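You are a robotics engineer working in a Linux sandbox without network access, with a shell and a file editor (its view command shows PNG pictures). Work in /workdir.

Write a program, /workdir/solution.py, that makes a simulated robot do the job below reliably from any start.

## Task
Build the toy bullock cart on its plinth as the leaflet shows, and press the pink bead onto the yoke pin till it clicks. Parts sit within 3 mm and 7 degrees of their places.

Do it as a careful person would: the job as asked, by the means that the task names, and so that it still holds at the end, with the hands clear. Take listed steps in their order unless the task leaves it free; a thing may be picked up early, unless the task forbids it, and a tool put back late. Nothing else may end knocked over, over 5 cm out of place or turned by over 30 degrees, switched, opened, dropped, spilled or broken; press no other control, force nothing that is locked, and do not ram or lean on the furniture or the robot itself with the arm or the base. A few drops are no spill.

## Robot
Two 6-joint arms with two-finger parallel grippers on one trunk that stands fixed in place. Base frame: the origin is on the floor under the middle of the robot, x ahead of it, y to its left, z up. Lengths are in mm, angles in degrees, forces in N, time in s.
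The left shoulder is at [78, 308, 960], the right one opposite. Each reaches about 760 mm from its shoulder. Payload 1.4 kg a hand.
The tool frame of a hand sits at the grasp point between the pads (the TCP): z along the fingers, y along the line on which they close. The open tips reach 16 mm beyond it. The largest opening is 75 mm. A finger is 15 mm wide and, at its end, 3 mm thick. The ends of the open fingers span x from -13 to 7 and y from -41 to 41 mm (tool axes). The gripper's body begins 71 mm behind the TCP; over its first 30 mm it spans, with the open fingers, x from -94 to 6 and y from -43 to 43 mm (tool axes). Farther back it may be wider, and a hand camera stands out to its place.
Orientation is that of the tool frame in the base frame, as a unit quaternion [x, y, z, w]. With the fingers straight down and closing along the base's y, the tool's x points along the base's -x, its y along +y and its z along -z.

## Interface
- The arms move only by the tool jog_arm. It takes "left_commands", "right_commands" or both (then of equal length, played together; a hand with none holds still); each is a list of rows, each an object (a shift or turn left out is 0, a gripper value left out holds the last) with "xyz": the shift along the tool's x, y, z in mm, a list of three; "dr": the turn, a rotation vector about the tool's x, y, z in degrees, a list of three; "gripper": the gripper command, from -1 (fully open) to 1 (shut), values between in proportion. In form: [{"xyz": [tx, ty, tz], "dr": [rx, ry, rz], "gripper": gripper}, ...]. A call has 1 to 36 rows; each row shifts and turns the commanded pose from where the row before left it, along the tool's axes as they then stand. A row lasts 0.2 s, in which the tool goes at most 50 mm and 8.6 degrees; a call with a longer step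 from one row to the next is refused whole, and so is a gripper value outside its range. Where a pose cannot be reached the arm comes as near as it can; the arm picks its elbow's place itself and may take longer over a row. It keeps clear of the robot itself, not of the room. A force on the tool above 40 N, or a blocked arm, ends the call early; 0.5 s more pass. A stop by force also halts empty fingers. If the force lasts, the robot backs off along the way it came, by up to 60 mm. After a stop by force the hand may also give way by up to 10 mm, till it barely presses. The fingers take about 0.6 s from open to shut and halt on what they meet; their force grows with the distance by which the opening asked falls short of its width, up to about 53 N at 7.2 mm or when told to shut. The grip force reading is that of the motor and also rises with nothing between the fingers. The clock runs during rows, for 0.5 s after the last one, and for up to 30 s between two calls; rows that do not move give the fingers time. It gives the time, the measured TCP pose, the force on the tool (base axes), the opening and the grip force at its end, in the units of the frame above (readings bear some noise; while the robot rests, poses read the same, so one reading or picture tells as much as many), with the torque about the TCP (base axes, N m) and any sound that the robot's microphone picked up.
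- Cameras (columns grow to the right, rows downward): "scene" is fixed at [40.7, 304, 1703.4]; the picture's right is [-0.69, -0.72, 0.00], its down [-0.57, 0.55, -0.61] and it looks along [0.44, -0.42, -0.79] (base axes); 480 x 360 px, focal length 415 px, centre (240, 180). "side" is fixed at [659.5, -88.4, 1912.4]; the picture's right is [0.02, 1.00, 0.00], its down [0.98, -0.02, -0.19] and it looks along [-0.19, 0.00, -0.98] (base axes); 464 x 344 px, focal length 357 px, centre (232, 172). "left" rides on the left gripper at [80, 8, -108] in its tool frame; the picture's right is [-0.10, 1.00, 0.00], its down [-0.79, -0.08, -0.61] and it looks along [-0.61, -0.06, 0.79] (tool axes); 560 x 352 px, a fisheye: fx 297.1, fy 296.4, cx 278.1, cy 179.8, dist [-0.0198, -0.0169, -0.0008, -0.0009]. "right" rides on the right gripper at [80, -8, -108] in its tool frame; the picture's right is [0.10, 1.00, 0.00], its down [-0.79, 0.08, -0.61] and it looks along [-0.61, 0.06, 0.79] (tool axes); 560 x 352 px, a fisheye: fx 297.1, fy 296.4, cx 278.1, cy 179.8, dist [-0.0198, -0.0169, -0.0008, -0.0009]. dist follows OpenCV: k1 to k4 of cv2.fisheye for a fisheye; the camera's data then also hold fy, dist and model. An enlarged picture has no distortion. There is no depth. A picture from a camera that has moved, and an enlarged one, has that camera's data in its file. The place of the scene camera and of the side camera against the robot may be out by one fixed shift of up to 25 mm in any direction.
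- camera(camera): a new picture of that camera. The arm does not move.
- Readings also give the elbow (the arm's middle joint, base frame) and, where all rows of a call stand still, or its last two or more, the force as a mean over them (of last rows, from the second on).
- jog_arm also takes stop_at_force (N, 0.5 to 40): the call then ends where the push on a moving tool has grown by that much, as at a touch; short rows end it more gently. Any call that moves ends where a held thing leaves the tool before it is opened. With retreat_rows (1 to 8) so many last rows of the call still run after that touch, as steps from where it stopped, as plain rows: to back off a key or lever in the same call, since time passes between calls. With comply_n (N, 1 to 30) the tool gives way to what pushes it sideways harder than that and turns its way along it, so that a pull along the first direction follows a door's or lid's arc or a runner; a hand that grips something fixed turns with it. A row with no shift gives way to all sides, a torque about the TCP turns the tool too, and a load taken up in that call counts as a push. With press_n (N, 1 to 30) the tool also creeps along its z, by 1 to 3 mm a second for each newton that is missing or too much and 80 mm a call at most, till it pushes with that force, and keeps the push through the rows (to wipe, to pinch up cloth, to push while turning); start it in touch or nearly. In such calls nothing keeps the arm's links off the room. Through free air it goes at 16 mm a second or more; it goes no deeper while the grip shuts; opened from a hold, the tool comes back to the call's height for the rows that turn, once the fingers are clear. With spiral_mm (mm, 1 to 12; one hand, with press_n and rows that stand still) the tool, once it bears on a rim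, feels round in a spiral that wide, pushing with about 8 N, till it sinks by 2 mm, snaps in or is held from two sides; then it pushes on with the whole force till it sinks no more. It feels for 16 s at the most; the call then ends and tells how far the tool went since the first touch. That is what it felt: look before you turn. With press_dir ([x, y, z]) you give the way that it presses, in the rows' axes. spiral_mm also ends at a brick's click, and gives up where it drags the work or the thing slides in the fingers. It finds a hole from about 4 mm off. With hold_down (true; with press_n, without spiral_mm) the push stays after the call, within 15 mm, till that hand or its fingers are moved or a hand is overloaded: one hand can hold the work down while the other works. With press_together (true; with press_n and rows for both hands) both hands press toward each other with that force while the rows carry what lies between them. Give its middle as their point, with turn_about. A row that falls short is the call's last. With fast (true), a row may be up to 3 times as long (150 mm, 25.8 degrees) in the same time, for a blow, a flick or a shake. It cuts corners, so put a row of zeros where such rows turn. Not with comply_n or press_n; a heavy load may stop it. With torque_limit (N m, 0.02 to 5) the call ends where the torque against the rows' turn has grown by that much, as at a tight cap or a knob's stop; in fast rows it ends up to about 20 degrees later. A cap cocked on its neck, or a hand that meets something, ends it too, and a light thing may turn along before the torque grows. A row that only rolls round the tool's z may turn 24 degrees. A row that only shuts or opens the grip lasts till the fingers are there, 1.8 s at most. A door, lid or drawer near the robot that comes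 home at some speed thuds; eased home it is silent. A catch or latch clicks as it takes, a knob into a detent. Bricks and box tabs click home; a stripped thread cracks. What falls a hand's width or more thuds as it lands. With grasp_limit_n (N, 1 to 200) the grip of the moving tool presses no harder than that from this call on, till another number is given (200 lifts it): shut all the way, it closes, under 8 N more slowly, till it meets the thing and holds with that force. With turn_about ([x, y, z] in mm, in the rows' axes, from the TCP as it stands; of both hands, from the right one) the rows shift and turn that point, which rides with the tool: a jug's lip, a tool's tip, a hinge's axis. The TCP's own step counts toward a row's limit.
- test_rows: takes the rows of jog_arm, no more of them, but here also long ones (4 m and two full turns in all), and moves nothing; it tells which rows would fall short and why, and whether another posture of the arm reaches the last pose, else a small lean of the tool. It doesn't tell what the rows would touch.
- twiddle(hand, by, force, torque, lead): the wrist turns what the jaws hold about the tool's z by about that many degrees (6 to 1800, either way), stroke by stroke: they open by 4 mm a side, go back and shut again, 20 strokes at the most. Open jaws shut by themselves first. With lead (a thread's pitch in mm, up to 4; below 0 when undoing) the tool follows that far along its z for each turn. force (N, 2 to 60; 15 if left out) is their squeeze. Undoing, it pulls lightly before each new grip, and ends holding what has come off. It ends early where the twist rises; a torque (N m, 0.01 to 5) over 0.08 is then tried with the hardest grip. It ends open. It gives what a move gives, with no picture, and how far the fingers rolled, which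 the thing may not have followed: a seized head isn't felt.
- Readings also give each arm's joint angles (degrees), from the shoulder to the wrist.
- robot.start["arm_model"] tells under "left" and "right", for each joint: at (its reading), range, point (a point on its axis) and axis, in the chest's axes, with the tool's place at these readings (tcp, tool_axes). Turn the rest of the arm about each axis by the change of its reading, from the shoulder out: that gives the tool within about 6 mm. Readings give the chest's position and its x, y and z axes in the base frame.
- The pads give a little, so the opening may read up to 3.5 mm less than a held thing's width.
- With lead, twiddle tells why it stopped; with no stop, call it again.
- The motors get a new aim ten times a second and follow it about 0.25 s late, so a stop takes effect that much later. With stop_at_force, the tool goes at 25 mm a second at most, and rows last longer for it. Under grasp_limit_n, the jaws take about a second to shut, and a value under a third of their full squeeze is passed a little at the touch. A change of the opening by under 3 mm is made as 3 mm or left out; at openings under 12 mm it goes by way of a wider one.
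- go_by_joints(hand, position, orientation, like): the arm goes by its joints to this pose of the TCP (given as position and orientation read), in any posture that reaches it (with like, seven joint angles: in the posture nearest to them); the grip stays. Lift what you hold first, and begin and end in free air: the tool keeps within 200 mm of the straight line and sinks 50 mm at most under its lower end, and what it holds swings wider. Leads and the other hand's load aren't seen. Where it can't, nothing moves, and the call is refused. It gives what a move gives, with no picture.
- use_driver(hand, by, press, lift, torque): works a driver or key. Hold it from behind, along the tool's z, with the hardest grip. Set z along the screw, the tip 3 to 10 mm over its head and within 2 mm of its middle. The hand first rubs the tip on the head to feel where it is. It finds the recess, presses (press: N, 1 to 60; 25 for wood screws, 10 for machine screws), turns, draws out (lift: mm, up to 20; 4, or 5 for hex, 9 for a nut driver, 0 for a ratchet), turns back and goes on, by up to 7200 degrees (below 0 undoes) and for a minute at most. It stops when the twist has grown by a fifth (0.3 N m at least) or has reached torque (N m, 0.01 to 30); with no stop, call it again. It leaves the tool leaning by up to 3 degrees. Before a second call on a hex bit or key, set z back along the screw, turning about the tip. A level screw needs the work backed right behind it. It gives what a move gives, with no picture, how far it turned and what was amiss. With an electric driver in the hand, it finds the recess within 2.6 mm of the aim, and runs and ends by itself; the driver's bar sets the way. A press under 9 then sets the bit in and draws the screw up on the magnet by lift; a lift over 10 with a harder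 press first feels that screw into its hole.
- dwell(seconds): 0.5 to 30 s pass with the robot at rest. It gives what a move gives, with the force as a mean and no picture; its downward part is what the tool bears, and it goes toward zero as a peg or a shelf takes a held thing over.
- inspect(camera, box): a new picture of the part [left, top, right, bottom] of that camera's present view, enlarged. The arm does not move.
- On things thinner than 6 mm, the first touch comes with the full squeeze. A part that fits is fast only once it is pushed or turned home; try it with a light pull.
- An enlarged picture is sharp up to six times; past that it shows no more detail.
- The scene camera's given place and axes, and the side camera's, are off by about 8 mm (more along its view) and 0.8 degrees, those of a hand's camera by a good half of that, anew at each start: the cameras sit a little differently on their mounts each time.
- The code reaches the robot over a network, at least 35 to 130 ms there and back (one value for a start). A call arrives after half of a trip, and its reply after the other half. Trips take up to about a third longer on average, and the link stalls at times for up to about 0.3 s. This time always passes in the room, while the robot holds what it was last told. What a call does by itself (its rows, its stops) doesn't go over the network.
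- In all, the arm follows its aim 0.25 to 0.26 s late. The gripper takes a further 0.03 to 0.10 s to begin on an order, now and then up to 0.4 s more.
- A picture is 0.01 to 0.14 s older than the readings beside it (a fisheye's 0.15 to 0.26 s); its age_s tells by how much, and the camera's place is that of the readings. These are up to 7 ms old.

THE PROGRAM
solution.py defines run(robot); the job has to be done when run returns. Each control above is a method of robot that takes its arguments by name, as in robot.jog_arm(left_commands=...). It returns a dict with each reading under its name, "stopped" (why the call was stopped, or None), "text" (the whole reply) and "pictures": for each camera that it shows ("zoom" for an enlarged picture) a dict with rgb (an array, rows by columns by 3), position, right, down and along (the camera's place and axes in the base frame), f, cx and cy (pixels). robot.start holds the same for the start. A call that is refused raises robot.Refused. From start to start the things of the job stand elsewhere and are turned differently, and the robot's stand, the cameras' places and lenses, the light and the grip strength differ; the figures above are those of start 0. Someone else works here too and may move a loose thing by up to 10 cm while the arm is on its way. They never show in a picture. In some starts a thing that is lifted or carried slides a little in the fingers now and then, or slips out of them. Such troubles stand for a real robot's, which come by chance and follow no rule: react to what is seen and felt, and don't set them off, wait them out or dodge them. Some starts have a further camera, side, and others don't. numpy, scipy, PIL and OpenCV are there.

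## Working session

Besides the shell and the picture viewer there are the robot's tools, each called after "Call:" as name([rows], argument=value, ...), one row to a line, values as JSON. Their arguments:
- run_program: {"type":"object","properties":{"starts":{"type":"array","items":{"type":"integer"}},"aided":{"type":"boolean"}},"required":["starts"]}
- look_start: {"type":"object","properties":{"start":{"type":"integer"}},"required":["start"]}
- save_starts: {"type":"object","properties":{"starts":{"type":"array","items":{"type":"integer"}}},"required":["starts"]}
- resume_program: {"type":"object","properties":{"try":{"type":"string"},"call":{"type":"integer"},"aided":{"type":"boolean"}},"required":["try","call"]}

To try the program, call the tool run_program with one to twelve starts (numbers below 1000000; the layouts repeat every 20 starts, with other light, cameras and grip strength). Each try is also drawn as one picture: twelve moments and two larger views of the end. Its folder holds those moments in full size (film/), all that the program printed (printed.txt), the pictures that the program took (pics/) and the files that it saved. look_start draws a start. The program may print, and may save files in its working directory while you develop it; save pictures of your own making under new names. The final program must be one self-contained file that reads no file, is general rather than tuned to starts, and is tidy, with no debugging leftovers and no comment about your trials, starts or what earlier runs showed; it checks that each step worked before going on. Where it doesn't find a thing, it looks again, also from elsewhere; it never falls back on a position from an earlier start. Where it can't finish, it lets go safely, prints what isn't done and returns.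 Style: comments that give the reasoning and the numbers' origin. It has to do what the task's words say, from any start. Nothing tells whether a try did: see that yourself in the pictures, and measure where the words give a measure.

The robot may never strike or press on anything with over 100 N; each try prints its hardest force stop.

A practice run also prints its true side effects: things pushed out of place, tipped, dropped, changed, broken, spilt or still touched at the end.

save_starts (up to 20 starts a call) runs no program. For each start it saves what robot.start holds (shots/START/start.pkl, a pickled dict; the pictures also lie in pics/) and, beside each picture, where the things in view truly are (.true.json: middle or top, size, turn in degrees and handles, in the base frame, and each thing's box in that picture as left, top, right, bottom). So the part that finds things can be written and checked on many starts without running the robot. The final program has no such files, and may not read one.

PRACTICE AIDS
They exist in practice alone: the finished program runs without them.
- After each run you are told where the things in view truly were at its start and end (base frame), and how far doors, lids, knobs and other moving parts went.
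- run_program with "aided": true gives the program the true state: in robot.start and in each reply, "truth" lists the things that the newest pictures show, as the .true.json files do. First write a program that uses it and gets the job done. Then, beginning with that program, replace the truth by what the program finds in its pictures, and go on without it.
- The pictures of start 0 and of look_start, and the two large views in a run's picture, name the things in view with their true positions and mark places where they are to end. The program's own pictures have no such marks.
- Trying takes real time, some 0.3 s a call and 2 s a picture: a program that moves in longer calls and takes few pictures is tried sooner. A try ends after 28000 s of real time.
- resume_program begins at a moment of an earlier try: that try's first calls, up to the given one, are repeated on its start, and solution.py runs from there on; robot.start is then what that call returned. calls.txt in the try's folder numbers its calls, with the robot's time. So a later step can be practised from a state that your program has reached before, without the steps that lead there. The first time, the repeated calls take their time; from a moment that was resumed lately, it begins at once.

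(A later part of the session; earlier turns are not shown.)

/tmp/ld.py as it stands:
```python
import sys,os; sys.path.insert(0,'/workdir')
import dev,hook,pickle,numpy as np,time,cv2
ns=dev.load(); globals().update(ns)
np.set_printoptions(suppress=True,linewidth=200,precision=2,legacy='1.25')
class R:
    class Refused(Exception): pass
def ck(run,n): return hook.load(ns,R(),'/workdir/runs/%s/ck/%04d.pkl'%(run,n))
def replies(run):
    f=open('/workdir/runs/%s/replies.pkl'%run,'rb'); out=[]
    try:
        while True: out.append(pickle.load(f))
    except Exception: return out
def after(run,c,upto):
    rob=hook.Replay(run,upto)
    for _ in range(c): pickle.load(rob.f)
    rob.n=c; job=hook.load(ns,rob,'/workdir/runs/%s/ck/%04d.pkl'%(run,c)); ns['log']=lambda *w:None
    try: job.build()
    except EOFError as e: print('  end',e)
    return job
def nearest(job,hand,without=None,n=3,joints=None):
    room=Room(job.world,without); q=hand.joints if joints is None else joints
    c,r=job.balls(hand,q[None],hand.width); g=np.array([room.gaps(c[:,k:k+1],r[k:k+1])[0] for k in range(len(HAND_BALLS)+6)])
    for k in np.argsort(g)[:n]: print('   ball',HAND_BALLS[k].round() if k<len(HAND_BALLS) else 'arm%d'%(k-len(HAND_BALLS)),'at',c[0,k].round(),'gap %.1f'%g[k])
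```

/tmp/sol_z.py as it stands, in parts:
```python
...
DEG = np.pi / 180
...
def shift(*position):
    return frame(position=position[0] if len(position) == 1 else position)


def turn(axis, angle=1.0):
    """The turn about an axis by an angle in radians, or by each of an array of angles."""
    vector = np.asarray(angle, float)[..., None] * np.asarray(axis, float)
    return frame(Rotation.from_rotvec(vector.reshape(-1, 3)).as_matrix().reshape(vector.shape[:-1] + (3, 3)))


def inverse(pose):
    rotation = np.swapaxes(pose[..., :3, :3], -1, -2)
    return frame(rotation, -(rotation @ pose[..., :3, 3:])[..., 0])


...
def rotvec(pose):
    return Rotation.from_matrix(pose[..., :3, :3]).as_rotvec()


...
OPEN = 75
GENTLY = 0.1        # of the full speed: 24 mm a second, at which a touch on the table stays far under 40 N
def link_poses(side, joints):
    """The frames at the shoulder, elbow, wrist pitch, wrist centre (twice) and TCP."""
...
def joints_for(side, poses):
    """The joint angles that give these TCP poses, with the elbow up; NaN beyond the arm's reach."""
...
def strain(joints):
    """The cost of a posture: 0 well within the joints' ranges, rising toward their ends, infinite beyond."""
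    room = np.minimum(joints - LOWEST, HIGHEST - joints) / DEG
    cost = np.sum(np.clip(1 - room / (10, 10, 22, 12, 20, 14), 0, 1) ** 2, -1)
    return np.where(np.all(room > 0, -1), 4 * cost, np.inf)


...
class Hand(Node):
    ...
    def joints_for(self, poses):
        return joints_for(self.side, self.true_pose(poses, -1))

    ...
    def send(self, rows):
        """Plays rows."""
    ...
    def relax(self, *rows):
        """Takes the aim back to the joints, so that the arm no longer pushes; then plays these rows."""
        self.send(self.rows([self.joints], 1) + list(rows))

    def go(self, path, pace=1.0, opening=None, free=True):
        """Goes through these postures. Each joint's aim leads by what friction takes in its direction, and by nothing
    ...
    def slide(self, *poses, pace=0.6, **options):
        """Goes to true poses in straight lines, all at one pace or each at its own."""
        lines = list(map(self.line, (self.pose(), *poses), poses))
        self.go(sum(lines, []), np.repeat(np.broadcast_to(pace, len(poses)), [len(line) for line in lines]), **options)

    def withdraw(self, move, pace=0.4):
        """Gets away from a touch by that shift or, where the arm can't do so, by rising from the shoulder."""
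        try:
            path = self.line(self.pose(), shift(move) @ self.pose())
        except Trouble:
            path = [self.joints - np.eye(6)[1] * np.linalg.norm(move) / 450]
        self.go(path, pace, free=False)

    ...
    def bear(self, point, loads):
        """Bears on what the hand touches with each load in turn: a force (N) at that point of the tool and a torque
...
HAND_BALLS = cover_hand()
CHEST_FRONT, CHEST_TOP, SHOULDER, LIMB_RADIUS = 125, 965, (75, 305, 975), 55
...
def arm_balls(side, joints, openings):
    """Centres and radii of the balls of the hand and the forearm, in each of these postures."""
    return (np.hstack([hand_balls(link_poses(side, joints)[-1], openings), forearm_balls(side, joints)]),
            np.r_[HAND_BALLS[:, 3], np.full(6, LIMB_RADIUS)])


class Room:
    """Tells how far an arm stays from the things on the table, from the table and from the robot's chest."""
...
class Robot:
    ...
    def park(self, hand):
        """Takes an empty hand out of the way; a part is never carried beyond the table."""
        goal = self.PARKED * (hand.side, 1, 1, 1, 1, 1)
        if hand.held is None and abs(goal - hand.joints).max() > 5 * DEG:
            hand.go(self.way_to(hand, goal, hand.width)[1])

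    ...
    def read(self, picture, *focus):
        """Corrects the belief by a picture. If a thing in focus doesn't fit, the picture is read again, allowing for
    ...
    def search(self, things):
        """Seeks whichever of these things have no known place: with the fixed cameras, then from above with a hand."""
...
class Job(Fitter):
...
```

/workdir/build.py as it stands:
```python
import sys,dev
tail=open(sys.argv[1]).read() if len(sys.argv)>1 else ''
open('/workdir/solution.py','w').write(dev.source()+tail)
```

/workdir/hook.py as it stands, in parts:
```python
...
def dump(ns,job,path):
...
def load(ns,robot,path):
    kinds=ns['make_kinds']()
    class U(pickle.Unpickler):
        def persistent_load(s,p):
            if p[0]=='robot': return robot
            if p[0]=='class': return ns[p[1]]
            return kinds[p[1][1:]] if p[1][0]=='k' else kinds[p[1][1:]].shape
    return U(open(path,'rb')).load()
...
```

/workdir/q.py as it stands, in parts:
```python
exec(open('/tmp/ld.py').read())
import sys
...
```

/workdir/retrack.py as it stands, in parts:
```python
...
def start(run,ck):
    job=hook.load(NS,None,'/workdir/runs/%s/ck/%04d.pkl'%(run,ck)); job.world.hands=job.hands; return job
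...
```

```bash
cd /workdir && grep -n "pressed" runs/*/log.txt | cut -c1-220; grep -n "fit bead" runs/*/log.txt | cut -c1-220; python - <<'E'
exec(open('/tmp/ld.py').read())
import glob
for run in ['028_start33']:
    rs=replies(run)
    for i,(n,a,r) in enumerate(rs):
        if r.get('heard') and 'snap' in str(r.get('heard')):
            for j in range(i-2,i+3):
                n,a,r=rs[j]; print(j,n,{k:len(v) if isinstance(v,list) else v for k,v in a.items()}); print(r['text'][:900]); print()
E
```

```text
runs/022_start1/log.txt:129:[106 192/321]    pressed [[-0.02, 0.09, 9.75], [0.0, 1.64, 10.35]] None t: [0.29, 0.11, 0.07] | right_grip_width: 26.2 | right_finger_force: 59.0 | right_joint angles: [20.3, 39.8, 0.0, 91.6, 
runs/022_start1/log.txt:180:[152 268/443]    pressed [[-7.06, 9.07, 9.37], [-7.04, 9.5, 10.72]] None nt: [0.11, 0.14, 0.04] | right_grip_width: 26.2 | right_finger_force: 58.7 | right_joint angles: [19.8, 39.3, 0.0, 92.3
runs/022_start1/log.txt:212:[176 310/512]    pressed [[0.3, -0.05, 13.09], [0.39, 0.37, 9.62]] None : [0.2, 0.08, -0.03] | right_grip_width: 26.2 | right_finger_force: 59.4 | right_joint angles: [19.7, 38.9, 0.0, 93.0, 4
runs/022_start1/log.txt:256:[213 368/618]    pressed [[3.52, 0.94, 7.76], [3.56, -0.91, 9.07]] None t: [0.07, 0.13, 0.03] | right_grip_width: 26.2 | right_finger_force: 59.0 | right_joint angles: [19.8, 38.7, 0.0, 93.5, 
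runs/022_start1/log.txt:300:[249 426/716]    pressed [[1.81, -0.31, 8.2], [1.82, 0.88, 7.44]] None : [0.13, 0.15, 0.07] | right_grip_width: 26.2 | right_finger_force: 58.7 | right_joint angles: [20.1, 37.7, 0.0, 95.2, 42
runs/022_start1/log.txt:350:[293 495/816]    pressed [[0.05, 3.28, 8.38], [0.11, 1.5, 10.49]] None .1, 0.15, 0.0] | right_grip_width: 26.2 | right_finger_force: 58.7 | right_joint angles: [18.9, 38.4, 0.0, 94.2, 42.9, 75
runs/022_start1/log.txt:401:[339 570/984]    pressed [[-4.31, 0.37, 6.88], [-4.19, 2.1, 10.45]] None  [0.12, 0.12, 0.02] | right_grip_width: 25.8 | right_finger_force: 59.0 | right_joint angles: [18.5, 36.8, 0.0, 97.2, 3
runs/022_start1/log.txt:430:[362 612/1066]    pressed [[0.95, 4.45, 12.26], [1.06, 3.73, 8.5]] None 8, 0.14, 0.04] | right_grip_width: 25.8 | right_finger_force: 59.0 | right_joint angles: [17.9, 36.0, 0.0, 98.5, 38.2, 7
runs/022_start3/log.txt:124:[100 188/275]    pressed [[-2.14, -0.48, 0.85], [-1.81, -0.31, 7.5]] None ent: [0.04, -0.1, 0.12] | right_grip_width: 26.4 | right_finger_force: 54.3 | right_joint angles: [27.6, 43.0, 0.0, 86
runs/022_start3/log.txt:238:[194 320/476]    pressed [[-3.38, 2.83, 8.39], [-3.3, 6.21, 8.56]] None , -0.19, 0.06] | right_grip_width: 26.4 | right_finger_force: 53.9 | right_joint angles: [17.0, 47.0, 0.0, 78.4, 49.6, 9
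runs/022_start3/log.txt:301:[246 398/595]    pressed [[1.27, 2.2, 6.77], [1.29, 2.95, 5.12]] None 04, 0.08, -0.1] | right_grip_width: 26.4 | right_finger_force: 54.3 | right_joint angles: [17.5, 46.9, 0.0, 79.5, 49.0, 90
runs/022_start3/log.txt:364:[298 465/689]    pressed [[-2.69, 0.87, 5.62], [-2.68, 2.02, 6.18]] None 5] | right_mean force: [-5.47, -1.27, 8.58] | right_moment: [0.03, -0.07, 0.04] | right_grip_width: 26.4 | right_finger
runs/027_start4/log.txt:250:[202 363/414]    pressed 4 [[-0.29, 2.46, -1.86]] [-9.3 -3.   0.1] False moved [ 0.   0.2  0.1 -0.7 -0.4  0. ] lag [-0.1  2.1  1.1 -1.7 -1.1 -0.1] [0.2, -0.3, 5.8] t: 363.0 left_position: [284
runs/027_start4/log.txt:253:[204 365/418]    pressed 8 [[0.65, 0.89, -0.46]] [-10.7  -6.3  -1.6] False moved [-0.1  0.1  0.  -0.1  0.   0. ] lag [-0.   3.2  1.7 -3.9 -2.1 -0.2] [-1.0, -0.9, 10.9] t: 365.1 left_position: 
runs/027_start4/log.txt:256:[206 367/422]    pressed 12 [[1.95, 0.82, -0.16]] [-10.   -9.4  -1.2] False moved [-0.1  0.   0.1 -0.1 -0.1 -0.1] lag [-0.1  4.4  2.1 -5.4 -2.6 -0.2] [-0.2, 1.0, 15.2] t: 367.1 left_position: 
runs/027_start4/log.txt:259:[208 369/426]    pressed 17 [[0.24, -0.17, -1.43]] [-10.6  -9.3  -0.9] False moved [ 0.   0.3  0.  -0.2 -0.1  0. ] lag [-0.2  5.3  2.8 -7.2 -3.3 -0.4] [-1.9, 0.2, 19.0] t: 369.2 left_position:
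runs/027_start4/log.txt:262:[210 371/430]    pressed 23 [[1.11, -0.23, -1.09]] [ -9.2 -11.1  -0.7] False moved [ 0.   0.1  0.1 -0.1  0.   0.1] lag [-0.3  7.   3.4 -9.7 -4.3 -0.6] [-0.8, 0.6, 25.9] t: 371.2 left_position:
runs/027_start4/log.txt:265:[212 373/434]    pressed 30 [[2.19, -1.24, -6.38]] [ -8.4 -12.5  -0.2] False moved [ 0.   0.8  0.2 -0.3 -0.1 -0.1] lag [ -0.4   8.1   4.2 -12.2  -5.3  -0.5] [0.5, 1.5, 30.8] t: 373.4 left_posi
runs/028_start33/log.txt:1648:[1289 2328/3425]    pressed 11 [[0.6, -3.47, -3.0]] True
runs/026_start4/log.txt:172:[123 236/345] fit bead at [ 589. -138.  821.] z [ 0.87 -0.3  -0.39] q [-44.  57.  72. -11.  21. -13.]
runs/027_start4/log.txt:178:[147 266/308] fit bead at [ 409. -158.  822.] z [ 0.93 -0.02 -0.38] q [-66.  48.  84.   6.  55. -41.]
runs/027_start4/log.txt:245:[199 355/403] fit bead at [ 411. -158.  823.] z [-0.12  0.   -0.99] q [20. 43. 77. 67.  3. 22.]
runs/028_start33/log.txt:1600:[1252 2266/3292] fit bead at [556. -45. 822.] z [ 0.13 -0.8  -0.59] q [-26.  57.  60.  25. -41.  44.]
runs/028_start33/log.txt:1647:[1288 2326/3418] fit bead at [557. -46. 822.] z [ 0.39  0.52 -0.76] q [ 23.  45.  77.  21.  19. -23.]
1288 jog_arm {'right_commands': 3}
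t: 2326.3
left_position: [122.8, 531.8, 1039.3]
left_orientation: [-0.608, 0.789, 0.052, 0.069]
left_ft_force: [1.9, 3.1, 2.0]
left_mean force: [1.2, 1.92, 1.72]
left_moment: [0.05, -0.04, -0.04]
left_grip_width: 33.6
left_finger_force: 0.0
left_joint angles: [-74.9, -4.9, 0.0, 94.8, 80.3, 90.0, 0.2]
left_elbow: [59.0, 297.9, 1222.9]
right_position: [555.8, -48.4, 846.9]
right_orientation: [-0.413, 0.848, 0.143, 0.299]
right_ft_force: [2.9, 0.9, 0.4]
right_mean force: [2.58, 0.5, 0.47]
right_moment: [-0.03, 0.07, 0.02]
right_grip_width: 13.7
right_finger_force: 59.1
right_joint angles: [23.6, 46.3, 0.0, 75.5, 23.0, 73.0, -22.9]
right_elbow: [252.8, -216.0, 1143.0]
right joints allow a turn about the tool's z of: [140.0, -90.0]
chest position: [0.0, 0.1, 960.0]
chest axes: [[1.0, 0.0, 0.0], [0.0, 1.0, 0.0], [0.0, 0.0, 1.0]]
stops so far: 1, the hardest at 40 N

1289 jog_arm {'right_commands': 8}
t: 2328.5
left_position: [122.8, 531.7, 1039.3]
left_orientation: [-0.608, 0.789, 0.051, 0.068]
left_ft_force: [0.0, 2.2, 1.6]
left_moment: [0.0, -0.04, 0.0]
left_grip_width: 33.6
left_finger_force: 0.0
left_joint angles: [-74.9, -4.9, 0.0, 94.8, 80.3, 90.0, 0.3]
left_elbow: [58.9, 297.0, 1223.0]
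right_position: [553.8, -50.8, 841.6]
right_orientation: [-0.414, 0.851, 0.14, 0.292]
right_ft_force: [1.5, 0.4, 12.9]
right_moment: [0.0, 0.0, 0.03]
right_grip_width: 13.7
right_finger_force: 59.3
right_joint angles: [23.5, 46.6, 0.0, 75.7, 23.2, 73.3, -23.0]
right_elbow: [254.2, -215.0, 1141.0]
right joints allow a turn about the tool's z of: [140.0, -90.0]
chest position: [-0.2, 0.1, 960.0]
chest axes: [[1.0, 0.0, 0.0003], [0.0, 1.0, 0.0], [-0.0003, 0.0, 1.0]]
stops so far: 1, the hardest at 40 N

1290 jog_arm {'right_commands': 4}
t: 2330.4
left_position: [123.1, 531.7, 1039.1]
left_orientation: [-0.607, 0.79, 0.051, 0.068]
left_ft_force: [0.5, -0.3, -0.6]
left_moment: [0.01, 0.01, 0.01]
left_grip_width: 33.6
left_finger_force: 0.1
left_joint angles: [-74.9, -4.9, 0.0, 94.8, 80.2, 89.9, 0.2]
left_elbow: [59.0, 298.1, 1223.1]
right_position: [556.1, -50.3, 844.6]
right_orientation: [-0.413, 0.849, 0.142, 0.299]
right_ft_force: [-1.2, 0.1, 2.8]
right_moment: [-0.02, 0.03, 0.02]
right_grip_width: 13.7
right_finger_force: 58.5
right_joint angles: [23.4, 46.3, 0.0, 75.9, 22.6, 73.0, -23.0]
right_elbow: [254.1, -216.2, 1142.0]
right joints allow a turn about the tool's z of: [140.0, -90.0]
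chest position: [-0.1, 0.1, 960.0]
chest axes: [[1.0, 0.0, 0.0001], [0.0, 1.0, 0.0], [-0.0001, 0.0, 1.0]]
heard: snap
stops so far: 2, the hardest at 40 N
stopped in row 4 (right hand): the arm was blocked; the commanded pose is now t

1291 dwell {'seconds': 0.6}
t: 2331.5
left_position: [123.1, 531.7, 1039.1]
left_orientation: [-0.607, 0.79, 0.051, 0.068]
left_ft_force: [0.3, -0.7, 0.6]
left_mean force: [0.4, 0.0, 0.29]
left_moment: [-0.02, -0.03, -0.01]
left_grip_width: 33.6
left_finger_force: 0.1
left_joint angles: [-74.9, -4.9, 0.0, 94.8, 80.2, 89.9, 0.2]
left_elbow: [59.0, 298.1, 1223.1]
right_position: [556.3, -50.1, 845.0]
right_orientation: [-0.413, 0.848, 0.142, 0.299]
right_ft_force: [-0.1, -0.8, 1.4]
right_mean force: [-0.65, -0.26, 1.78]
right_moment: [-0.01, 0.04, 0.0]
right_grip_width: 13.7
right_finger_force: 59.0
right_joint angles: [23.4, 46.3, 0.0, 75.9, 22.6, 73.0, -23.0]
right_elbow: [253.0, -215.9, 1141.9]
chest position: [0.0, 0.1, 960.0]
chest axes: [[1.0, 0.0, 0.0], [0.0, 1.0, 0.0], [0.0, 0.0, 1.0]]
stops so far: 2, the hardest at 40 N

1292 jog_arm {'right_commands': 3}
t: 2332.9
left_position: [123.1, 531.7, 1039.1]
left_orientation: [-0.607, 0.79, 0.051, 0.068]
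left_ft_force: [0.9, 0.1, 0.6]
left_mean force: [0.3, 0.19, 0.17]
left_moment: [0.0, -0.03, 0.0]
left_grip_width: 33.6
left_finger_force: 0.0
left_joint angles: [-74.9, -4.9, 0.0, 94.8, 80.2, 89.9, 0.2]
left_elbow: [59.0, 298.1, 1223.1]
right_position: [556.4, -50.4, 844.9]
right_orientation: [-0.413, 0.848, 0.142, 0.299]
right_ft_force: [-2.1, -0.6, 0.6]
right_mean force: [-0.9, -0.26, 0.94]
right_moment: [0.03, -0.07, 0.01]
right_grip_width: 33.9
right_finger_force: 0.1
right_joint angles: [23.4, 46.3, 0.0, 75.9, 22.6, 73.0, -23.0]
right_elbow: [254.0, -215.9, 1142.1]
right joints allow a turn about the tool's z of: [140.0, -90.0]
chest position: [0.0, 0.1, 960.0]
chest axes: [[1.0, 0.0, 0.0], [0.0, 1.0, 0.0], [0.0, 0.0, 1.0]]
stops so far: 2, the hardest at 40 N
```

```bash
cd /workdir && sed -n 245,285p runs/027_start4/log.txt | cut -c1-200; python - <<'E'
exec(open('/tmp/ld.py').read())
import glob
for run in ['027_start4','026_start4']:
    rs=replies(run)
    for i,(n,a,r) in enumerate(rs):
        if r.get('heard'):
            print(run,i,n,r.get('heard'),r.get('stopped'), r.get('left_ft_force'), r.get('right_ft_force'))
rs=replies('028_start33')
for i,(n,a,r) in enumerate(rs):
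    if r.get('stopped'): print(i,r['stopped'], r['text'][-400:])
E
```

```text
[199 355/403] fit bead at [ 411. -158.  823.] z [-0.12  0.   -0.99] q [20. 43. 77. 67.  3. 22.]
[200 361/410]    views 36 [(10.9, [0.69, -0.69, -0.21]), (11.1, [0.46, -0.8, -0.39]), (11.2, [0.49, -0.85, -0.21])] took [ 0.69 -0.69 -0.21]
[201 361/412]     look left j1 bed 0.73 bead 0.57
[201 361/412]    miss [[-0.67, 0.17, 0.68]] was [[0.6, 0.2, 0.5]] [-9.8 -2.8  0.1] sd [1.22 1.28 0.56]
[201 361/412]    lean 7.133798185601066 [20. 42. 80. 63.  3. 22.]
[202 363/414]    pressed 4 [[-0.29, 2.46, -1.86]] [-9.3 -3.   0.1] False moved [ 0.   0.2  0.1 -0.7 -0.4  0. ] lag [-0.1  2.1  1.1 -1.7 -1.1 -0.1] [0.2, -0.3, 5.8] t: 363.0 left_position: [284.3, -27.
[203 363/416]     look left j0 bed 0.73 bead 0.57
[203 363/416]    miss [[0.15, 0.44, 0.28]] was [[-0.3, 2.4, -0.1]] [-10.7  -6.3  -1.5] sd [1.43 1.55 0.65]
[204 365/418]    pressed 8 [[0.65, 0.89, -0.46]] [-10.7  -6.3  -1.6] False moved [-0.1  0.1  0.  -0.1  0.   0. ] lag [-0.   3.2  1.7 -3.9 -2.1 -0.2] [-1.0, -0.9, 10.9] t: 365.1 left_position: [284.2, 
[205 365/420]     look left j0 bed 0.74 bead 0.58
[205 365/420]    miss [[0.95, 0.58, 0.32]] was [[0.6, 0.4, 0.9]] [-10.   -9.4  -1.2] sd [1.46 1.58 0.65]
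[206 367/422]    pressed 12 [[1.95, 0.82, -0.16]] [-10.   -9.4  -1.2] False moved [-0.1  0.   0.1 -0.1 -0.1 -0.1] lag [-0.1  4.4  2.1 -5.4 -2.6 -0.2] [-0.2, 1.0, 15.2] t: 367.1 left_position: [284.1, 
[207 367/424]     look left j0 bed 0.74 bead 0.61
[207 367/424]    miss [[0.03, -0.39, 0.71]] was [[2.0, 0.7, 1.0]] [-10.5  -9.1  -0.9] sd [1.44 1.58 0.67]
[208 369/426]    pressed 17 [[0.24, -0.17, -1.43]] [-10.6  -9.3  -0.9] False moved [ 0.   0.3  0.  -0.2 -0.1  0. ] lag [-0.2  5.3  2.8 -7.2 -3.3 -0.4] [-1.9, 0.2, 19.0] t: 369.2 left_position: [284.1,
[209 369/428]     look left j0 bed 0.74 bead 0.62
[209 369/428]    miss [[1.07, 0.15, -0.04]] was [[0.3, -0.3, -0.3]] [ -9.1 -11.   -0.6] sd [1.45 1.58 0.64]
[210 371/430]    pressed 23 [[1.11, -0.23, -1.09]] [ -9.2 -11.1  -0.7] False moved [ 0.   0.1  0.1 -0.1  0.   0.1] lag [-0.3  7.   3.4 -9.7 -4.3 -0.6] [-0.8, 0.6, 25.9] t: 371.2 left_position: [284.1,
[211 371/432]     look left j0 bed 0.74 bead 0.58
[211 371/432]    miss [[1.28, 0.49, -0.36]] was [[1.2, -0.3, 0.1]] [ -7.8 -12.3  -0.4] sd [1.46 1.58 0.65]
[212 373/434]    pressed 30 [[2.19, -1.24, -6.38]] [ -8.4 -12.5  -0.2] False moved [ 0.   0.8  0.2 -0.3 -0.1 -0.1] lag [ -0.4   8.1   4.2 -12.2  -5.3  -0.5] [0.5, 1.5, 30.8] t: 373.4 left_position: [2
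[213 373/436]     look left j3 bed 0.74 bead 0.57
[213 373/436]    miss [[6.5, 1.64, 0.38]] was [[2.3, -1.3, -5.2]] [ -1.4 -16.4  -0.4] sd [2.28 2.45 0.9 ]
[215 378/441] TROUBLE the bead does not click
[215 378/441] TROUBLE giving up on bead
[216 379/443] put bead at [ 541. -402.  757.] up [-0.1   0.18  0.98] z [ 0.18  0.09 -0.98]
[218 383/450]     look right j0 tray 0.41
[222 389/457]     look right j0 bead 0.05
[222 389/457]     find bead False  []
[222 389/457] CHECKPOINT 222 2
[224 393/462]     look right j0 bed 0.08 yoke 0.05 plint 0.86
[224 393/462]    unsure bed 0.08 [[-0.0, -0.3, 0.5], [-0.0, 0.3, 0.5]] 0
[224 393/462]    unsure yoke 0.05 [[-0.0, 0.5, 0.5], [0.0, -0.5, 0.5]] 1
[226 398/467]     look left j0 bed 0.04 yoke 0.14 plint 0.58
[226 398/467]    unsure bed 0.04 [[-0.0, -0.3, 0.5], [-0.0, 0.3, 0.5]] 0
[226 398/467]    unsure yoke 0.14 [[-0.0, 0.5, 0.5], [-0.0, -0.5, 0.5]] 1
[228 404/474]     look left j0 bed 0.06 yoke 0.10 plint 0.75
[228 404/474]    unsure bed 0.06 [[-0.1, -0.3, 0.5], [-0.1, 0.3, 0.5]] 0
[228 404/474]    unsure yoke 0.1 [[-0.0, 0.5, 0.5], [0.0, -0.5, 0.5]] 1
[230 408/479]     look right j0 bed 0.12 yoke 0.05 plint 0.60
[230 408/479]    unsure bed 0.12 [[-0.0, -0.3, 0.5], [-0.0, 0.3, 0.5]] 0
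027_start4 208 jog_arm snap None [-0.1, 0.3, 2.2] [-1.9, 0.2, 19.0]
026_start4 115 jog_arm thud, thud None [-2.8, 0.7, -0.2] [2.0, -1.6, -0.1]
36 stopped in row 6 (left hand): the held thing left the tool; the commanded pose is now the measured one ip_width: 75.0
right_finger_force: 0.1
right_joint angles: [-75.2, -5.9, 0.0, 95.6, 80.4, 89.3, -0.2]
right_elbow: [58.1, -292.9, 1222.9]
left joints allow a turn about the tool's z of: [10.0, -40.0]
chest position: [0.0, 0.1, 960.0]
chest axes: [[1.0, 0.0, 0.0], [0.0, 1.0, 0.0], [0.0, 0.0, 1.0]]
stopped in row 6 (left hand): the held thing left the tool; the commanded pose is now the measured one
480 stopped in row 4 (right hand): the force on the tool passed its limit at 40 N (the readings are from after the stop); the commanded pose is now the measured one t_elbow: [220.0, -203.0, 1164.1]
right joints allow a turn about the tool's z of: [230.0, -10.0]
chest position: [-0.1, 0.1, 960.0]
chest axes: [[1.0, 0.0, 0.0001], [0.0, 1.0, 0.0], [-0.0001, 0.0, 1.0]]
stops so far: 1, the hardest at 40 N
stopped in row 4 (right hand): the force on the tool passed its limit at 40 N (the readings are from after the stop); the commanded pose is now the measured one
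820 stopped in row 6 (right hand): the held thing left the tool; the commanded pose is now the measured one ht_joint angles: [8.6, 45.4, 0.0, 79.5, 17.0, 119.4, -18.1]
right_elbow: [266.0, -269.2, 1144.9]
right joints allow a turn about the tool's z of: [140.0, -100.0]
chest position: [0.0, 0.1, 960.0]
chest axes: [[1.0, 0.0, 0.0], [0.0, 1.0, 0.0], [0.0, 0.0, 1.0]]
stops so far: 1, the hardest at 40 N
stopped in row 6 (right hand): the held thing left the tool; the commanded pose is now the measured one
1290 stopped in row 4 (right hand): the arm was blocked; the commanded pose is now the measured one ngles: [23.4, 46.3, 0.0, 75.9, 22.6, 73.0, -23.0]
right_elbow: [254.1, -216.2, 1142.0]
right joints allow a turn about the tool's z of: [140.0, -90.0]
chest position: [-0.1, 0.1, 960.0]
chest axes: [[1.0, 0.0, 0.0001], [0.0, 1.0, 0.0], [-0.0001, 0.0, 1.0]]
heard: snap
stops so far: 2, the hardest at 40 N
stopped in row 4 (right hand): the arm was blocked; the commanded pose is now the measured one
```

View /workdir/start0/pics/000_side.png

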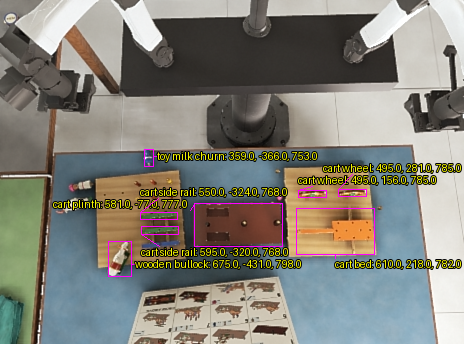

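```bash
cd /workdir && python - <<'E'
import json,glob
for f in glob.glob('shots/0/pics/*side*.true.json')+glob.glob('shots/0/*side*.true.json'):
    d=json.load(open(f))
    for t in (d if isinstance(d,list) else d.get('things',d.values())):
        print({k:v for k,v in t.items() if k in('name','middle','top','size','turn')})
E
```

```text
{'name': 'cart plinth', 'size': [276.0, 128.0, 75.0]}
{'name': 'brass linchpin', 'size': [12.0, 12.0, 30.0]}
{'name': 'cart side rail', 'size': [112.0, 12.0, 8.0]}
{'name': 'cart wheel', 'size': [83.0, 83.0, 20.0]}
{'name': 'cart wheel', 'size': [83.0, 83.0, 20.0]}
{'name': 'brass linchpin', 'size': [12.0, 12.0, 30.0]}
{'name': 'cart side rail', 'size': [112.0, 12.0, 8.0]}
{'name': 'red cart stake', 'size': [12.0, 12.0, 61.0]}
{'name': 'wooden bullock', 'size': [108.0, 28.0, 85.0]}
{'name': 'yellow cart stake', 'size': [12.0, 12.0, 61.0]}
{'name': 'red cart stake', 'size': [12.0, 12.0, 61.0]}
{'name': 'red cart stake', 'size': [12.0, 12.0, 61.0]}
{'name': 'cart bed', 'size': [234.0, 142.0, 42.0]}
{'name': 'yellow cart stake', 'size': [12.0, 12.0, 61.0]}
{'name': 'red cart stake', 'size': [12.0, 12.0, 61.0]}
{'name': 'toy milk churn', 'size': [28.0, 28.0, 56.0]}
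```

```bash
cd /workdir && cp -r src src_028 && cat > x7.py <<'E'

def run(robot):
    import pickle, time, re
    job = Job(robot); L, R = job.hands; out = []; rng = np.random.default_rng(0); t0 = time.time()
    import os
    if os.getcwd().endswith('start0'):
        for x, y, lean in ((470, 470, 0), (600, 450, 20), (640, 450, 40), (680, 450, 55)):
            tool = shift(x, y, 740) @ turn(Z, np.arctan2(y - 300, x - 60)) @ turn(Y, (180 - lean) * DEG) @ shift(-16 * Z)
            try:
                L.go([L.joints_for(shift(60 * Z) @ tool)], opening=0)
                L.slide(shift(20 * Z) @ tool, shift(-14 * Z) @ tool, pace=(0.4, GENTLY), free=False)
                L.relax({})
                L.bear(16 * Z, [np.r_[-3 * Z, 0, 0, 0]])
                L.bear(16 * Z, [np.r_[-5 * Z, 0, 0, 0]])
                for force in (8, 11, 13, 15, 17, 19, 22, 25, 28, 31):
                    L.bear(16 * Z, [np.r_[-force * Z, 0, 0, 0]])
                    a, b = link_poses(1, L.aim)[-1], link_poses(1, L.joints)[-1]
                    print(lean, force, 'off', (a[:3, 3] - b[:3, 3]).round(), np.linalg.norm(a[:3, 3] - b[:3, 3]).round(), 'deg', (np.linalg.norm(rotvec(inverse(a) @ b)) / DEG).round(1), ((L.aim - L.joints) / DEG).round(1), b[:3, 3].round())
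                L.relax({})
            except Trouble as e:
                print(lean, force, e)
            L.withdraw(60 * Z)
        return
    job.park(L)
    for hand in (R,):
        hand.go([np.array([10, 10, 80, 60, 0, 0]) * DEG]); hand.send([{}] * 3); n = 0
        room = Room(job.world)
        while time.time() - t0 < 420 and n < 400:
            pos = (rng.uniform(120, 380), rng.uniform(-450, 250), rng.uniform(750, 1050))
            tool = shift(pos) @ turn(Z, rng.uniform(0, 6.28)) @ turn(Y, (180 - rng.uniform(0, 100)) * DEG) @ turn(Z, rng.uniform(0, 6.28))
            g = joints_for(-1, tool)
            if not np.isfinite(strain(g)): continue
            path = np.linspace(hand.aim, g, 200)
            c, r = arm_balls(-1, path, np.full(200, OPEN))
            d = (np.maximum(c[..., 0] - CHEST_FRONT, c[..., 2] - CHEST_TOP) - r).min(1)
            if d.min() > 10 or d[0] < 90: continue
            a, b = np.argmax(d < 100), (np.argmax(d < -40) or 199)
            rows = hand.rows([path[a]], 1)
            if len(rows) > 16: continue
            fine = list(np.linspace(path[a], path[b], 37 - len(rows))[1:])
            qs = list(np.linspace(hand.aim, path[a], len(rows) + 1)[1:]) + fine
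            P = link_poses(-1, np.array([hand.aim] + qs))[-1]; M = inverse(P[:-1]) @ P[1:]
            rows = [{'xyz': x, 'dr': r} for x, r in zip(M[:, :3, 3].tolist(), (rotvec(M) / DEG).tolist())]
            r = robot.test_rows(right_commands=rows); n += 1
            out.append((np.array(qs), r['text'])); pickle.dump(out, open('out.pkl', 'wb'))
    print(time.time() - t0, n, out[0][1], out[1][1], sep='\n')
E
python build.py x7.py && python - <<'E'
exec(open('/tmp/ld.py').read())
q=np.array([10, 10, 80, 60, 0, 0])*DEG
c,r=arm_balls(-1,q[None],[75]); print((np.maximum(c[..., 0] - CHEST_FRONT, c[..., 2] - CHEST_TOP) - r).min(1), link_poses(-1,q)[-1][:3,3])
for x, y, lean in ((470, 470, 0), (600, 450, 20), (640, 450, 40), (680, 450, 55)):
    tool = shift(x, y, 740) @ turn(Z, np.arctan2(y - 300, x - 60)) @ turn(Y, (180 - lean) * DEG) @ shift(-16 * Z)
    print(joints_for(1,tool)/DEG, joints_for(1,shift(60*Z)@tool)/DEG)
E
```

```text
[172.1] [ 446.92 -231.78 1049.88]
[22.52 61.52 63.04 55.44 -0.    0.  ] [22.52 56.61 58.36 65.04 -0.    0.  ]
[15.52 69.9  46.41 43.69 -0.    0.  ] [15.52 66.48 39.43 54.09 -0.    0.  ]
[14.5  60.37 73.34  6.29 -0.    0.  ] [14.5  53.77 71.24 14.99 -0.    0.  ]
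[ 13.6   63.07  79.05 -17.11  -0.     0.  ] [13.6  54.96 79.44 -9.4  -0.    0.  ]
```

Call:
run_program(starts=[0,1])

```text
start 0: the program ran to its end; ended at 67 s after 43 calls; force stops 1, the hardest at 40 N; side effects: none; picture: runs/029_start0/film.png
truly, at the start (base frame, mm): cart plinth middle [581.0, -77.0, 777.0], turned -90.0 degrees; brass linchpin middle [542.0, 373.0, 755.0], turned 55.0 degrees; cart side rail middle [550.0, -324.0, 768.0], turned -85.0 degrees; cart wheel middle [495.0, 156.0, 785.0], turned -90.0 degrees; cart wheel middle [495.0, 281.0, 785.0], turned -90.0 degrees; brass linchpin middle [416.0, 55.0, 755.0], turned 15.0 degrees; cart side rail middle [595.0, -320.0, 768.0], turned -85.0 degrees; red cart stake middle [446.0, -341.0, 777.0], turned 95.0 degrees; wooden bullock middle [675.0, -431.0, 798.0], turned 155.0 degrees; yellow cart stake middle [442.0, -291.0, 777.0], turned 95.0 degrees; red cart stake middle [450.0, -391.0, 777.0], turned 95.0 degrees; red cart stake middle [492.0, -287.0, 777.0], turned 95.0 degrees; cart bed middle [610.0, 218.0, 782.0], turned -90.0 degrees; yellow cart stake middle [500.0, -386.0, 777.0], turned 95.0 degrees; red cart stake middle [496.0, -337.0, 777.0], turned 95.0 degrees; toy milk churn middle [359.0, -366.0, 753.0], turned -55.0 degrees
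truly, at the end (base frame, mm): cart plinth middle [581.0, -77.0, 777.0], turned -90.0 degrees; brass linchpin middle [542.0, 373.0, 755.0], turned 55.0 degrees; cart side rail middle [550.0, -324.0, 768.0], turned -85.0 degrees; cart wheel middle [495.0, 156.0, 785.0], turned -90.0 degrees; cart wheel middle [495.0, 281.0, 785.0], turned -90.0 degrees; brass linchpin middle [416.0, 55.0, 755.0], turned 15.0 degrees; cart side rail middle [595.0, -320.0, 768.0], turned -85.0 degrees; red cart stake middle [446.0, -341.0, 777.0], turned 95.0 degrees; wooden bullock middle [675.0, -431.0, 798.0], turned 155.0 degrees; yellow cart stake middle [442.0, -291.0, 777.0], turned 95.0 degrees; red cart stake middle [450.0, -391.0, 777.0], turned 95.0 degrees; red cart stake middle [492.0, -287.0, 777.0], turned 95.0 degrees; cart bed middle [610.0, 218.0, 782.0], turned -90.0 degrees; yellow cart stake middle [500.0, -386.0, 777.0], turned 95.0 degrees; red cart stake middle [496.0, -337.0, 777.0], turned 95.0 degrees; toy milk churn middle [359.0, -366.0, 753.0], turned -55.0 degrees
0 8 off [-12.  -5. -33.] 36.0 deg 2.5 [ 0.   3.5  1.8 -2.8 -0.1 -0. ] [465. 470. 752.]
0 11 off [-16.  -7. -42.] 46.0 deg 3.2 [-0.   4.4  2.4 -3.6 -0.1 -0. ] [466. 470. 752.]
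0 13 off [-17.  -7. -48.] 51.0 deg 3.5 [ 0.   5.2  2.2 -3.9 -0.1 -0. ] [466. 470. 751.]
0 15 off [-19.  -8. -53.] 57.0 deg 3.8 [ 0.   5.6  2.8 -4.6 -0.1 -0. ] [466. 470. 750.]
0 17 off [-21.  -9. -59.] 63.0 deg 4.1 [ 0.   6.3  3.  -5.1 -0.1 -0. ] [466. 470. 750.]
0 19 off [-23. -11. -64.] 69.0 deg 4.8 [-0.1  7.2  2.6 -5.1 -0.1 -0.1] [465. 471. 749.]
0 22 off [-28. -13. -71.] 78.0 deg 5.4 [-0.1  7.9  3.4 -5.9 -0.2 -0. ] [465. 471. 748.]
0 25 off [-30. -14. -79.] 86.0 deg 5.5 [ 0.   8.7  3.8 -7.  -0.2 -0. ] [463. 471. 747.]
0 28 off [-35. -16. -87.] 95.0 deg 6.4 [ 0.   9.8  3.9 -7.3 -0.3 -0. ] [463. 471. 746.]
0 31 off [-38. -16. -90.] 99.0 deg 6.2 [ 0.1 10.   4.6 -8.4 -0.3 -0.1] [461. 469. 741.]
20 8 off [-39. -11. -48.] 63.0 deg 9.1 [ 0.   4.2  2.3  2.5 -0.  -0. ] [586. 446. 758.]
20 11 off [-48. -13. -59.] 77.0 deg 11.2 [ 0.   5.3  2.8  3.1 -0.  -0. ] [585. 446. 757.]
20 13 off [-56. -16. -67.] 89.0 deg 12.7 [ 0.   6.   3.5  3.1 -0.  -0. ] [584. 445. 756.]
20 15 off [-63. -18. -74.] 99.0 deg 14.4 [ 0.   7.   3.4  4.  -0.  -0. ] [584. 445. 755.]
20 17 off [-70. -19. -80.] 108.0 deg 15.6 [ 0.   7.5  3.9  4.2 -0.  -0. ] [582. 445. 753.]
20 19 off [-78. -23. -87.] 119.0 deg 17.2 [-0.1  8.4  4.3  4.5 -0.  -0.1] [581. 446. 752.]
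20 22 off [-90. -26. -97.] 135.0 deg 19.5 [ 0.   9.4  5.2  4.9 -0.1 -0. ] [581. 446. 751.]
20 25 a move of the left arm ended early: stopped in row 2 (left hand): the arm was blocked (hand on something outside); the commanded pose is now the measured one
40 8 off [-60. -15. -67.] 91.0 deg 13.9 [ 0.1  4.3  2.8  6.7 -0.  -0. ] [630. 449. 764.]
40 11 off [-79. -22. -83.] 116.0 deg 18.0 [-0.1  5.6  3.6  8.9 -0.  -0.1] [628. 450. 762.]
40 13 a move of the left arm ended early: stopped in row 3 (left hand): the arm was blocked (hand on something outside); the commanded pose is now the measured one
55 13 a move of the left arm ended early: stopped in row 15 (left hand): the force on the tool passed its limit at 40 N (the readings are from after the stop); the commanded pose is now the measured one

start 1: the program ran to its end; ended at 26 s after 403 calls; force stops 0; side effects: none; picture: runs/029_start1/film.png
truly, at the start (base frame, mm): cart plinth middle [547.0, -51.0, 777.0], turned -168.0 degrees; brass linchpin middle [442.0, 191.0, 761.0], turned -15.0 degrees; cart side rail middle [550.0, -269.0, 768.0], turned -85.0 degrees; cart wheel middle [492.0, 226.0, 785.0], turned -86.0 degrees; cart wheel middle [484.0, 350.0, 785.0], turned -86.0 degrees; brass linchpin middle [537.0, 113.0, 755.0], turned -44.0 degrees; cart side rail middle [594.0, -266.0, 768.0], turned -85.0 degrees; red cart stake middle [446.0, -286.0, 777.0], turned 95.0 degrees; wooden bullock middle [702.0, -401.0, 798.0], turned -39.0 degrees; yellow cart stake middle [442.0, -236.0, 777.0], turned 95.0 degrees; red cart stake middle [450.0, -336.0, 777.0], turned 95.0 degrees; red cart stake middle [491.0, -232.0, 777.0], turned 95.0 degrees; cart bed middle [603.0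, 295.0, 782.0], turned -86.0 degrees; yellow cart stake middle [500.0, -332.0, 777.0], turned 95.0 degrees; red cart stake middle [495.0, -282.0, 777.0], turned 95.0 degrees; toy milk churn middle [349.0, -358.0, 752.0], turned 55.0 degrees
truly, at the end (base frame, mm): cart plinth middle [547.0, -51.0, 777.0], turned -168.0 degrees; brass linchpin middle [446.0, 192.0, 761.0], turned -15.0 degrees; cart side rail middle [550.0, -269.0, 768.0], turned -85.0 degrees; cart wheel middle [492.0, 226.0, 785.0], turned -86.0 degrees; cart wheel middle [484.0, 351.0, 785.0], turned -86.0 degrees; brass linchpin middle [537.0, 113.0, 755.0], turned -44.0 degrees; cart side rail middle [594.0, -266.0, 768.0], turned -85.0 degrees; red cart stake middle [446.0, -286.0, 777.0], turned 95.0 degrees; wooden bullock middle [702.0, -401.0, 798.0], turned -39.0 degrees; yellow cart stake middle [442.0, -236.0, 777.0], turned 95.0 degrees; red cart stake middle [450.0, -336.0, 777.0], turned 95.0 degrees; red cart stake middle [491.0, -232.0, 777.0], turned 95.0 degrees; cart bed middle [603.0, 296.0, 782.0], turned -86.0 degrees; yellow cart stake middle [500.0, -332.0, 777.0], turned 95.0 degrees; red cart stake middle [495.0, -282.0, 777.0], turned 95.0 degrees; toy milk churn middle [349.0, -358.0, 752.0], turned 55.0 degrees
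78.68480610847473
400
every row is in reach
right hand would fall short: row 15, 16, 17, 18, 19, 20, 21, 23, 25, 27, 29, 31, 34 (row 15: joint 4 at its end (1 is at the shoulder); short by 8.0 mm and 2.0 degrees; no clear posture reaches the last pose from here; it does with the tool turned by [-24.0, 17.0, 3.0] degrees about the base axes)
```

```bash
cd /workdir && cat > /tmp/b1.py <<'E'
exec(open('/tmp/ld.py').read())
import re,collections
out=pickle.load(open('runs/029_start1/out.pkl','rb'))
why=collections.Counter(); hits=[]; free=[]
for qs,t in out:
    m=re.search(r'\(row (\d+): ([^;]*);',t)
    if not m: why['ok']+=1; free.append(qs); continue
    k=int(m.group(1)); why[m.group(2)[:30]]+=1
    first=int(re.search(r'row (\d+)',t).group(1))
    if 'body' in m.group(2) or 'meet' in m.group(2):
        sh=re.search(r'short by ([\d.]+) mm and ([\d.]+)',t)
        hits.append((qs[k-1],qs[k-2],float(sh.group(1)),float(sh.group(2)))); free.append(qs[:max(k-4,0)])
    else: free.append(qs[:max(k-4,0)])
print(why)
free=np.vstack(free)
pickle.dump((hits,free),open('/tmp/hits.pkl','wb'))
for q,q0,mm,dg in hits[:70]:
    c,r=arm_balls(-1,q[None],[75]); c=c[0]
    g=np.maximum(c[:,0]-CHEST_FRONT,c[:,2]-CHEST_TOP)-r; k=g.argmin()
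    print('gap %.0f'%g[k],'ball',HAND_BALLS[k,:4].round() if k<len(HAND_BALLS) else 'arm%d'%(k-len(HAND_BALLS)),'at',c[k].round(),mm,dg,(q/DEG).round())
E
python /tmp/b1.py
```

```text
Counter({'joint 4 at its end (1 is at th': 277, 'ok': 120, "the arm would meet the robot's": 3})
gap -8 ball arm1 at [ 172.  -32. 1007.] 9.0 3.0 [ 67.  36. 123.  18.   1. -30.]
gap -18 ball arm0 at [162.   4. 975.] 6.0 2.0 [ 71.  35. 122.  22. -10.  -7.]
gap 7 ball [  84.    6. -114.   21.] at [ 153. -216.  800.] 7.0 2.0 [ 55.  57. 126.  21. -28.  -4.]
```

```bash
cd /workdir && python - <<'E'
exec(open('/tmp/ld.py').read())
import re
s=pickle.load(open('shots/0/start.pkl','rb'))
print(s['arm_model']['right'])
out=pickle.load(open('runs/029_start1/out.pkl','rb'))
for qs,t in out[:40]:
    m=re.search(r'\(row (\d+): ([^;]*);',t)
    if m:
        k=int(m.group(1)); print(k,(qs[k-1]/DEG).round(),(qs[-1]/DEG).round(),t[:200])
E
```

```text
{'at': [-41.61, 3.18, 0.0, 92.28, 84.14, 90.45, -40.89], 'range': [[-148.0, 173.0], [-88.0, 118.0], [0.0, 0.0], [2.0, 175.0], [-88.0, 88.0], [2.0, 178.0], [-118.0, 118.0]], 'point': [[60.0, -300.0, -40.9], [75.0, -313.3, 0.0], [75.0, -313.3, 0.0], [85.9, -323.0, 263.6], [272.5, -488.8, 300.0], [302.4, -515.3, 226.2], [272.9, -489.5, 190.7]], 'axis': [[0.0, 0.0, 1.0], [0.6641, 0.7476, 0.0], [0.0, 0.0, 0.0], [0.6641, 0.7476, 0.0], [0.6641, 0.7476, 0.0], [-0.7476, 0.6641, -0.0069], [0.0, -0.0104, -0.9999]], 'slides': [False, False, False, False, False, False, False], 'tcp': [228.9, -490.3, 59.7], 'tool_axes': [[-0.9999, 0.0126, -0.0001], [0.0126, 0.9999, -0.0104], [0.0, -0.0104, -0.9999]]}
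15 [ 25. -10. 133.  14.  -3.  40.] [-10. -36. 150.  54. -20.  80.] right hand would fall short: row 15, 16, 17, 18, 19, 20, 21, 23, 25, 27, 29, 31, 34 (row 15: joint 4 at its end (1 is at the shoulder); short by 8.0 mm and 2.0 degrees; no clear posture reaches the la
24 [ 47.  15. 131.  15.   2.  39.] [ 47.  20. 137.  29.  -1.  53.] right hand would fall short: row 24, 25, 26, 27, 28, 29, 30, 31, 32, 33, 34, 35, 36 (row 24: joint 4 at its end (1 is at the shoulder); short by 5.0 mm and 1.0 degrees; no clear posture reaches the la
23 [ 58.  11. 137.  10.   2. -27.] [ 63.  14. 147.  24.  -2. -51.] right hand would fall short: row 23, 24, 25, 26, 27, 28, 29, 30, 31, 32, 33, 34, 35, 36 (row 23: joint 4 at its end (1 is at the shoulder); short by 12.0 mm and 3.0 degrees; no clear posture reaches t
20 [ 46. -21. 139.  10.   3.   7.] [ 44. -44. 154.  30.  -2.   3.] right hand would fall short: row 20, 21, 22, 23, 24, 25, 26, 28, 29, 30, 32, 34, 36 (row 20: joint 4 at its end (1 is at the shoulder); short by 8.0 mm and 1.0 degrees; no clear posture reaches the la
17 [ -3.   5. 136.   4.  27.  36.] [-64.   3. 153.  24.  48.  64.] right hand would fall short: row 17, 18, 19, 20, 21, 22, 23, 24, 25, 27, 29, 31, 33, 35 (row 17: joint 4 at its end (1 is at the shoulder); short by 9.0 mm and 2.0 degrees; no clear posture reaches th
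33 [ 71.  39. 105.  39. -41.  48.] [ 73.  42. 104.  44. -46.  51.] right hand would fall short: row 33 (row 33: joint 4 at its end (1 is at the shoulder); short by 4.0 mm and 2.0 degrees; no clear posture reaches the last pose from here; it does with the tool turned 
13 [ 25.  -1. 129.  15.   3.  35.] [-18. -15. 143.  70.  -7.  79.] right hand would fall short: row 13, 14, 15, 16, 17, 18, 19, 20, 21, 22, 23, 24, 25, 26, 27, 28, 29, 30, 31, 32, 33, 34, 35, 36 (row 13: joint 4 at its end (1 is at the shoulder); short by 9.0 mm and 
26 [ 65.   9. 132.  13.  -0. -19.] [ 72.   9. 137.  23.  -4. -32.] right hand would fall short: row 26, 27, 28, 29, 30, 31, 32, 33, 34, 35, 36 (row 26: joint 4 at its end (1 is at the shoulder); short by 5.0 mm and 2.0 degrees; no clear posture reaches the last pose 
16 [ 52.   7. 115.  19.  14.  38.] [ 58.   7. 106.  62.  21.  72.] right hand would fall short: row 16, 17, 18, 19, 20, 21, 22, 23, 24, 25, 26, 27, 28, 29, 30, 31, 32, 33, 34, 35, 36 (row 16: joint 4 at its end (1 is at the shoulder); short by 6.0 mm and 2.0 degrees;
11 [ 16.  10. 121.  13.  24.  14.] [-62.  17. 121.  78.  63.  16.] right hand would fall short: row 11, 12, 13, 14, 15, 16, 17, 18, 19, 20, 21, 22, 23, 24, 25, 26, 27, 28, 29, 30, 31, 32, 33, 34, 35, 36 (row 11: joint 4 at its end (1 is at the shoulder); short by 18.
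19 [ 54.  22. 111.  28. -14.  45.] [ 59.  37. 102.  68. -36.  75.] right hand would fall short: row 19, 20, 21, 22, 23, 24, 25, 26, 27, 28, 29, 30, 31, 32, 34, 35, 36 (row 19: joint 4 at its end (1 is at the shoulder); short by 3.0 mm and 1.0 degrees; no clear postur
33 [  77.   63.   50.   63.    0. -100.] [  80.   68.   43.   70.   -0. -110.] right hand would fall short: row 33, 35 (row 33: joint 4 at its end (1 is at the shoulder); short by 4.0 mm and 3.0 degrees; no clear posture reaches the last pose from here; it does with the tool tur
22 [ 55.  13. 129.  16.   7. -51.] [ 59.  17. 135.  36.   6. -94.] right hand would fall short: row 22, 23, 24, 25, 26, 27, 28, 29, 30, 31, 32, 33, 34, 35, 36 (row 22: joint 4 at its end (1 is at the shoulder); short by 9.0 mm and 4.0 degrees; no clear posture reache
20 [ 64.  22. 113.  27.  -7.   4.] [ 77.  35. 106.  62. -20.  -4.] right hand would fall short: row 20, 21, 22, 23, 24, 25, 26, 27, 28, 29, 30, 31, 32, 33, 34, 35, 36 (row 20: joint 4 at its end (1 is at the shoulder); short by 5.0 mm and 2.0 degrees; no clear postur
11 [ 31.   4. 126.  15.  18.  36.] [-13.  -4. 138.  84.  40.  93.] right hand would fall short: row 11, 12, 13, 14, 15, 16, 17, 18, 19, 20, 21, 22, 23, 24, 25, 26, 27, 28, 29, 30, 31, 32, 33, 34, 35, 36 (row 11: joint 4 at its end (1 is at the shoulder); short by 11.
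29 [ 67.  16. 117.  24.  -7.  14.] [ 72.  18. 116.  33. -11.  14.] right hand would fall short: row 29, 30, 31, 32, 33, 34, 35, 36 (row 29: joint 4 at its end (1 is at the shoulder); short by 5.0 mm and 1.0 degrees; no clear posture reaches the last pose from here; i
13 [ 53.   7. 122.  19.   7. -20.] [ 63.   8. 124.  82.   5. -83.] right hand would fall short: row 13, 14, 15, 16, 17, 18, 19, 20, 21, 22, 23, 24, 25, 26, 27, 28, 29, 30, 31, 32, 33, 34, 35, 36 (row 13: joint 4 at its end (1 is at the shoulder); short by 9.0 mm and 
12 [ 35. -11. 128.  13.  10. -12.] [  6. -49. 143.  69.  13. -66.] right hand would fall short: row 12, 13, 14, 15, 16, 17, 18, 19, 20, 21, 22, 23, 24, 25, 26, 27, 28, 29, 30, 31, 32, 33, 34, 35, 36 (row 12: joint 4 at its end (1 is at the shoulder); short by 14.0 mm
15 [ 47.   8. 123.  16.  12.  -0.] [ 46.  10. 127.  61.  18. -20.] right hand would fall short: row 15, 16, 17, 18, 19, 20, 21, 22, 23, 24, 25, 26, 27, 28, 29, 30, 31, 32, 33, 34, 35, 36 (row 15: joint 4 at its end (1 is at the shoulder); short by 3.0 mm and 1.0 degr
24 [ 52.  22. 128.  14.  30. -43.] [ 55.  29. 131.  28.  41. -72.] right hand would fall short: row 24, 25, 26, 27, 28, 29, 30, 31, 32, 33, 34, 35, 36 (row 24: joint 4 at its end (1 is at the shoulder); short by 4.0 mm and 1.0 degrees; no clear posture reaches the la
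28 [ 68.  34. 105.  35.   3. -44.] [ 74.  42. 100.  49.   2. -61.] right hand would fall short: row 28, 29, 30, 31, 32, 33, 34, 35, 36 (row 28: joint 4 at its end (1 is at the shoulder); short by 6.0 mm and 3.0 degrees; no clear posture reaches the last pose from her
21 [ 38.  -8. 144.   7.  10.  64.] [ 31. -19. 160.  22.  11. 102.] right hand would fall short: row 21, 22, 23, 24, 25, 26, 27, 28, 29, 30, 31, 32, 34, 35 (row 21: joint 4 at its end (1 is at the shoulder); short by 8.0 mm and 4.0 degrees; no clear posture reaches th
25 [ 54.   8. 128.  14.  18. -13.] [ 57.   9. 132.  27.  23. -25.] right hand would fall short: row 25, 26, 27, 28, 29, 30, 31, 32, 33, 34, 35, 36 (row 25: joint 4 at its end (1 is at the shoulder); short by 7.0 mm and 2.0 degrees; no clear posture reaches the last p
```

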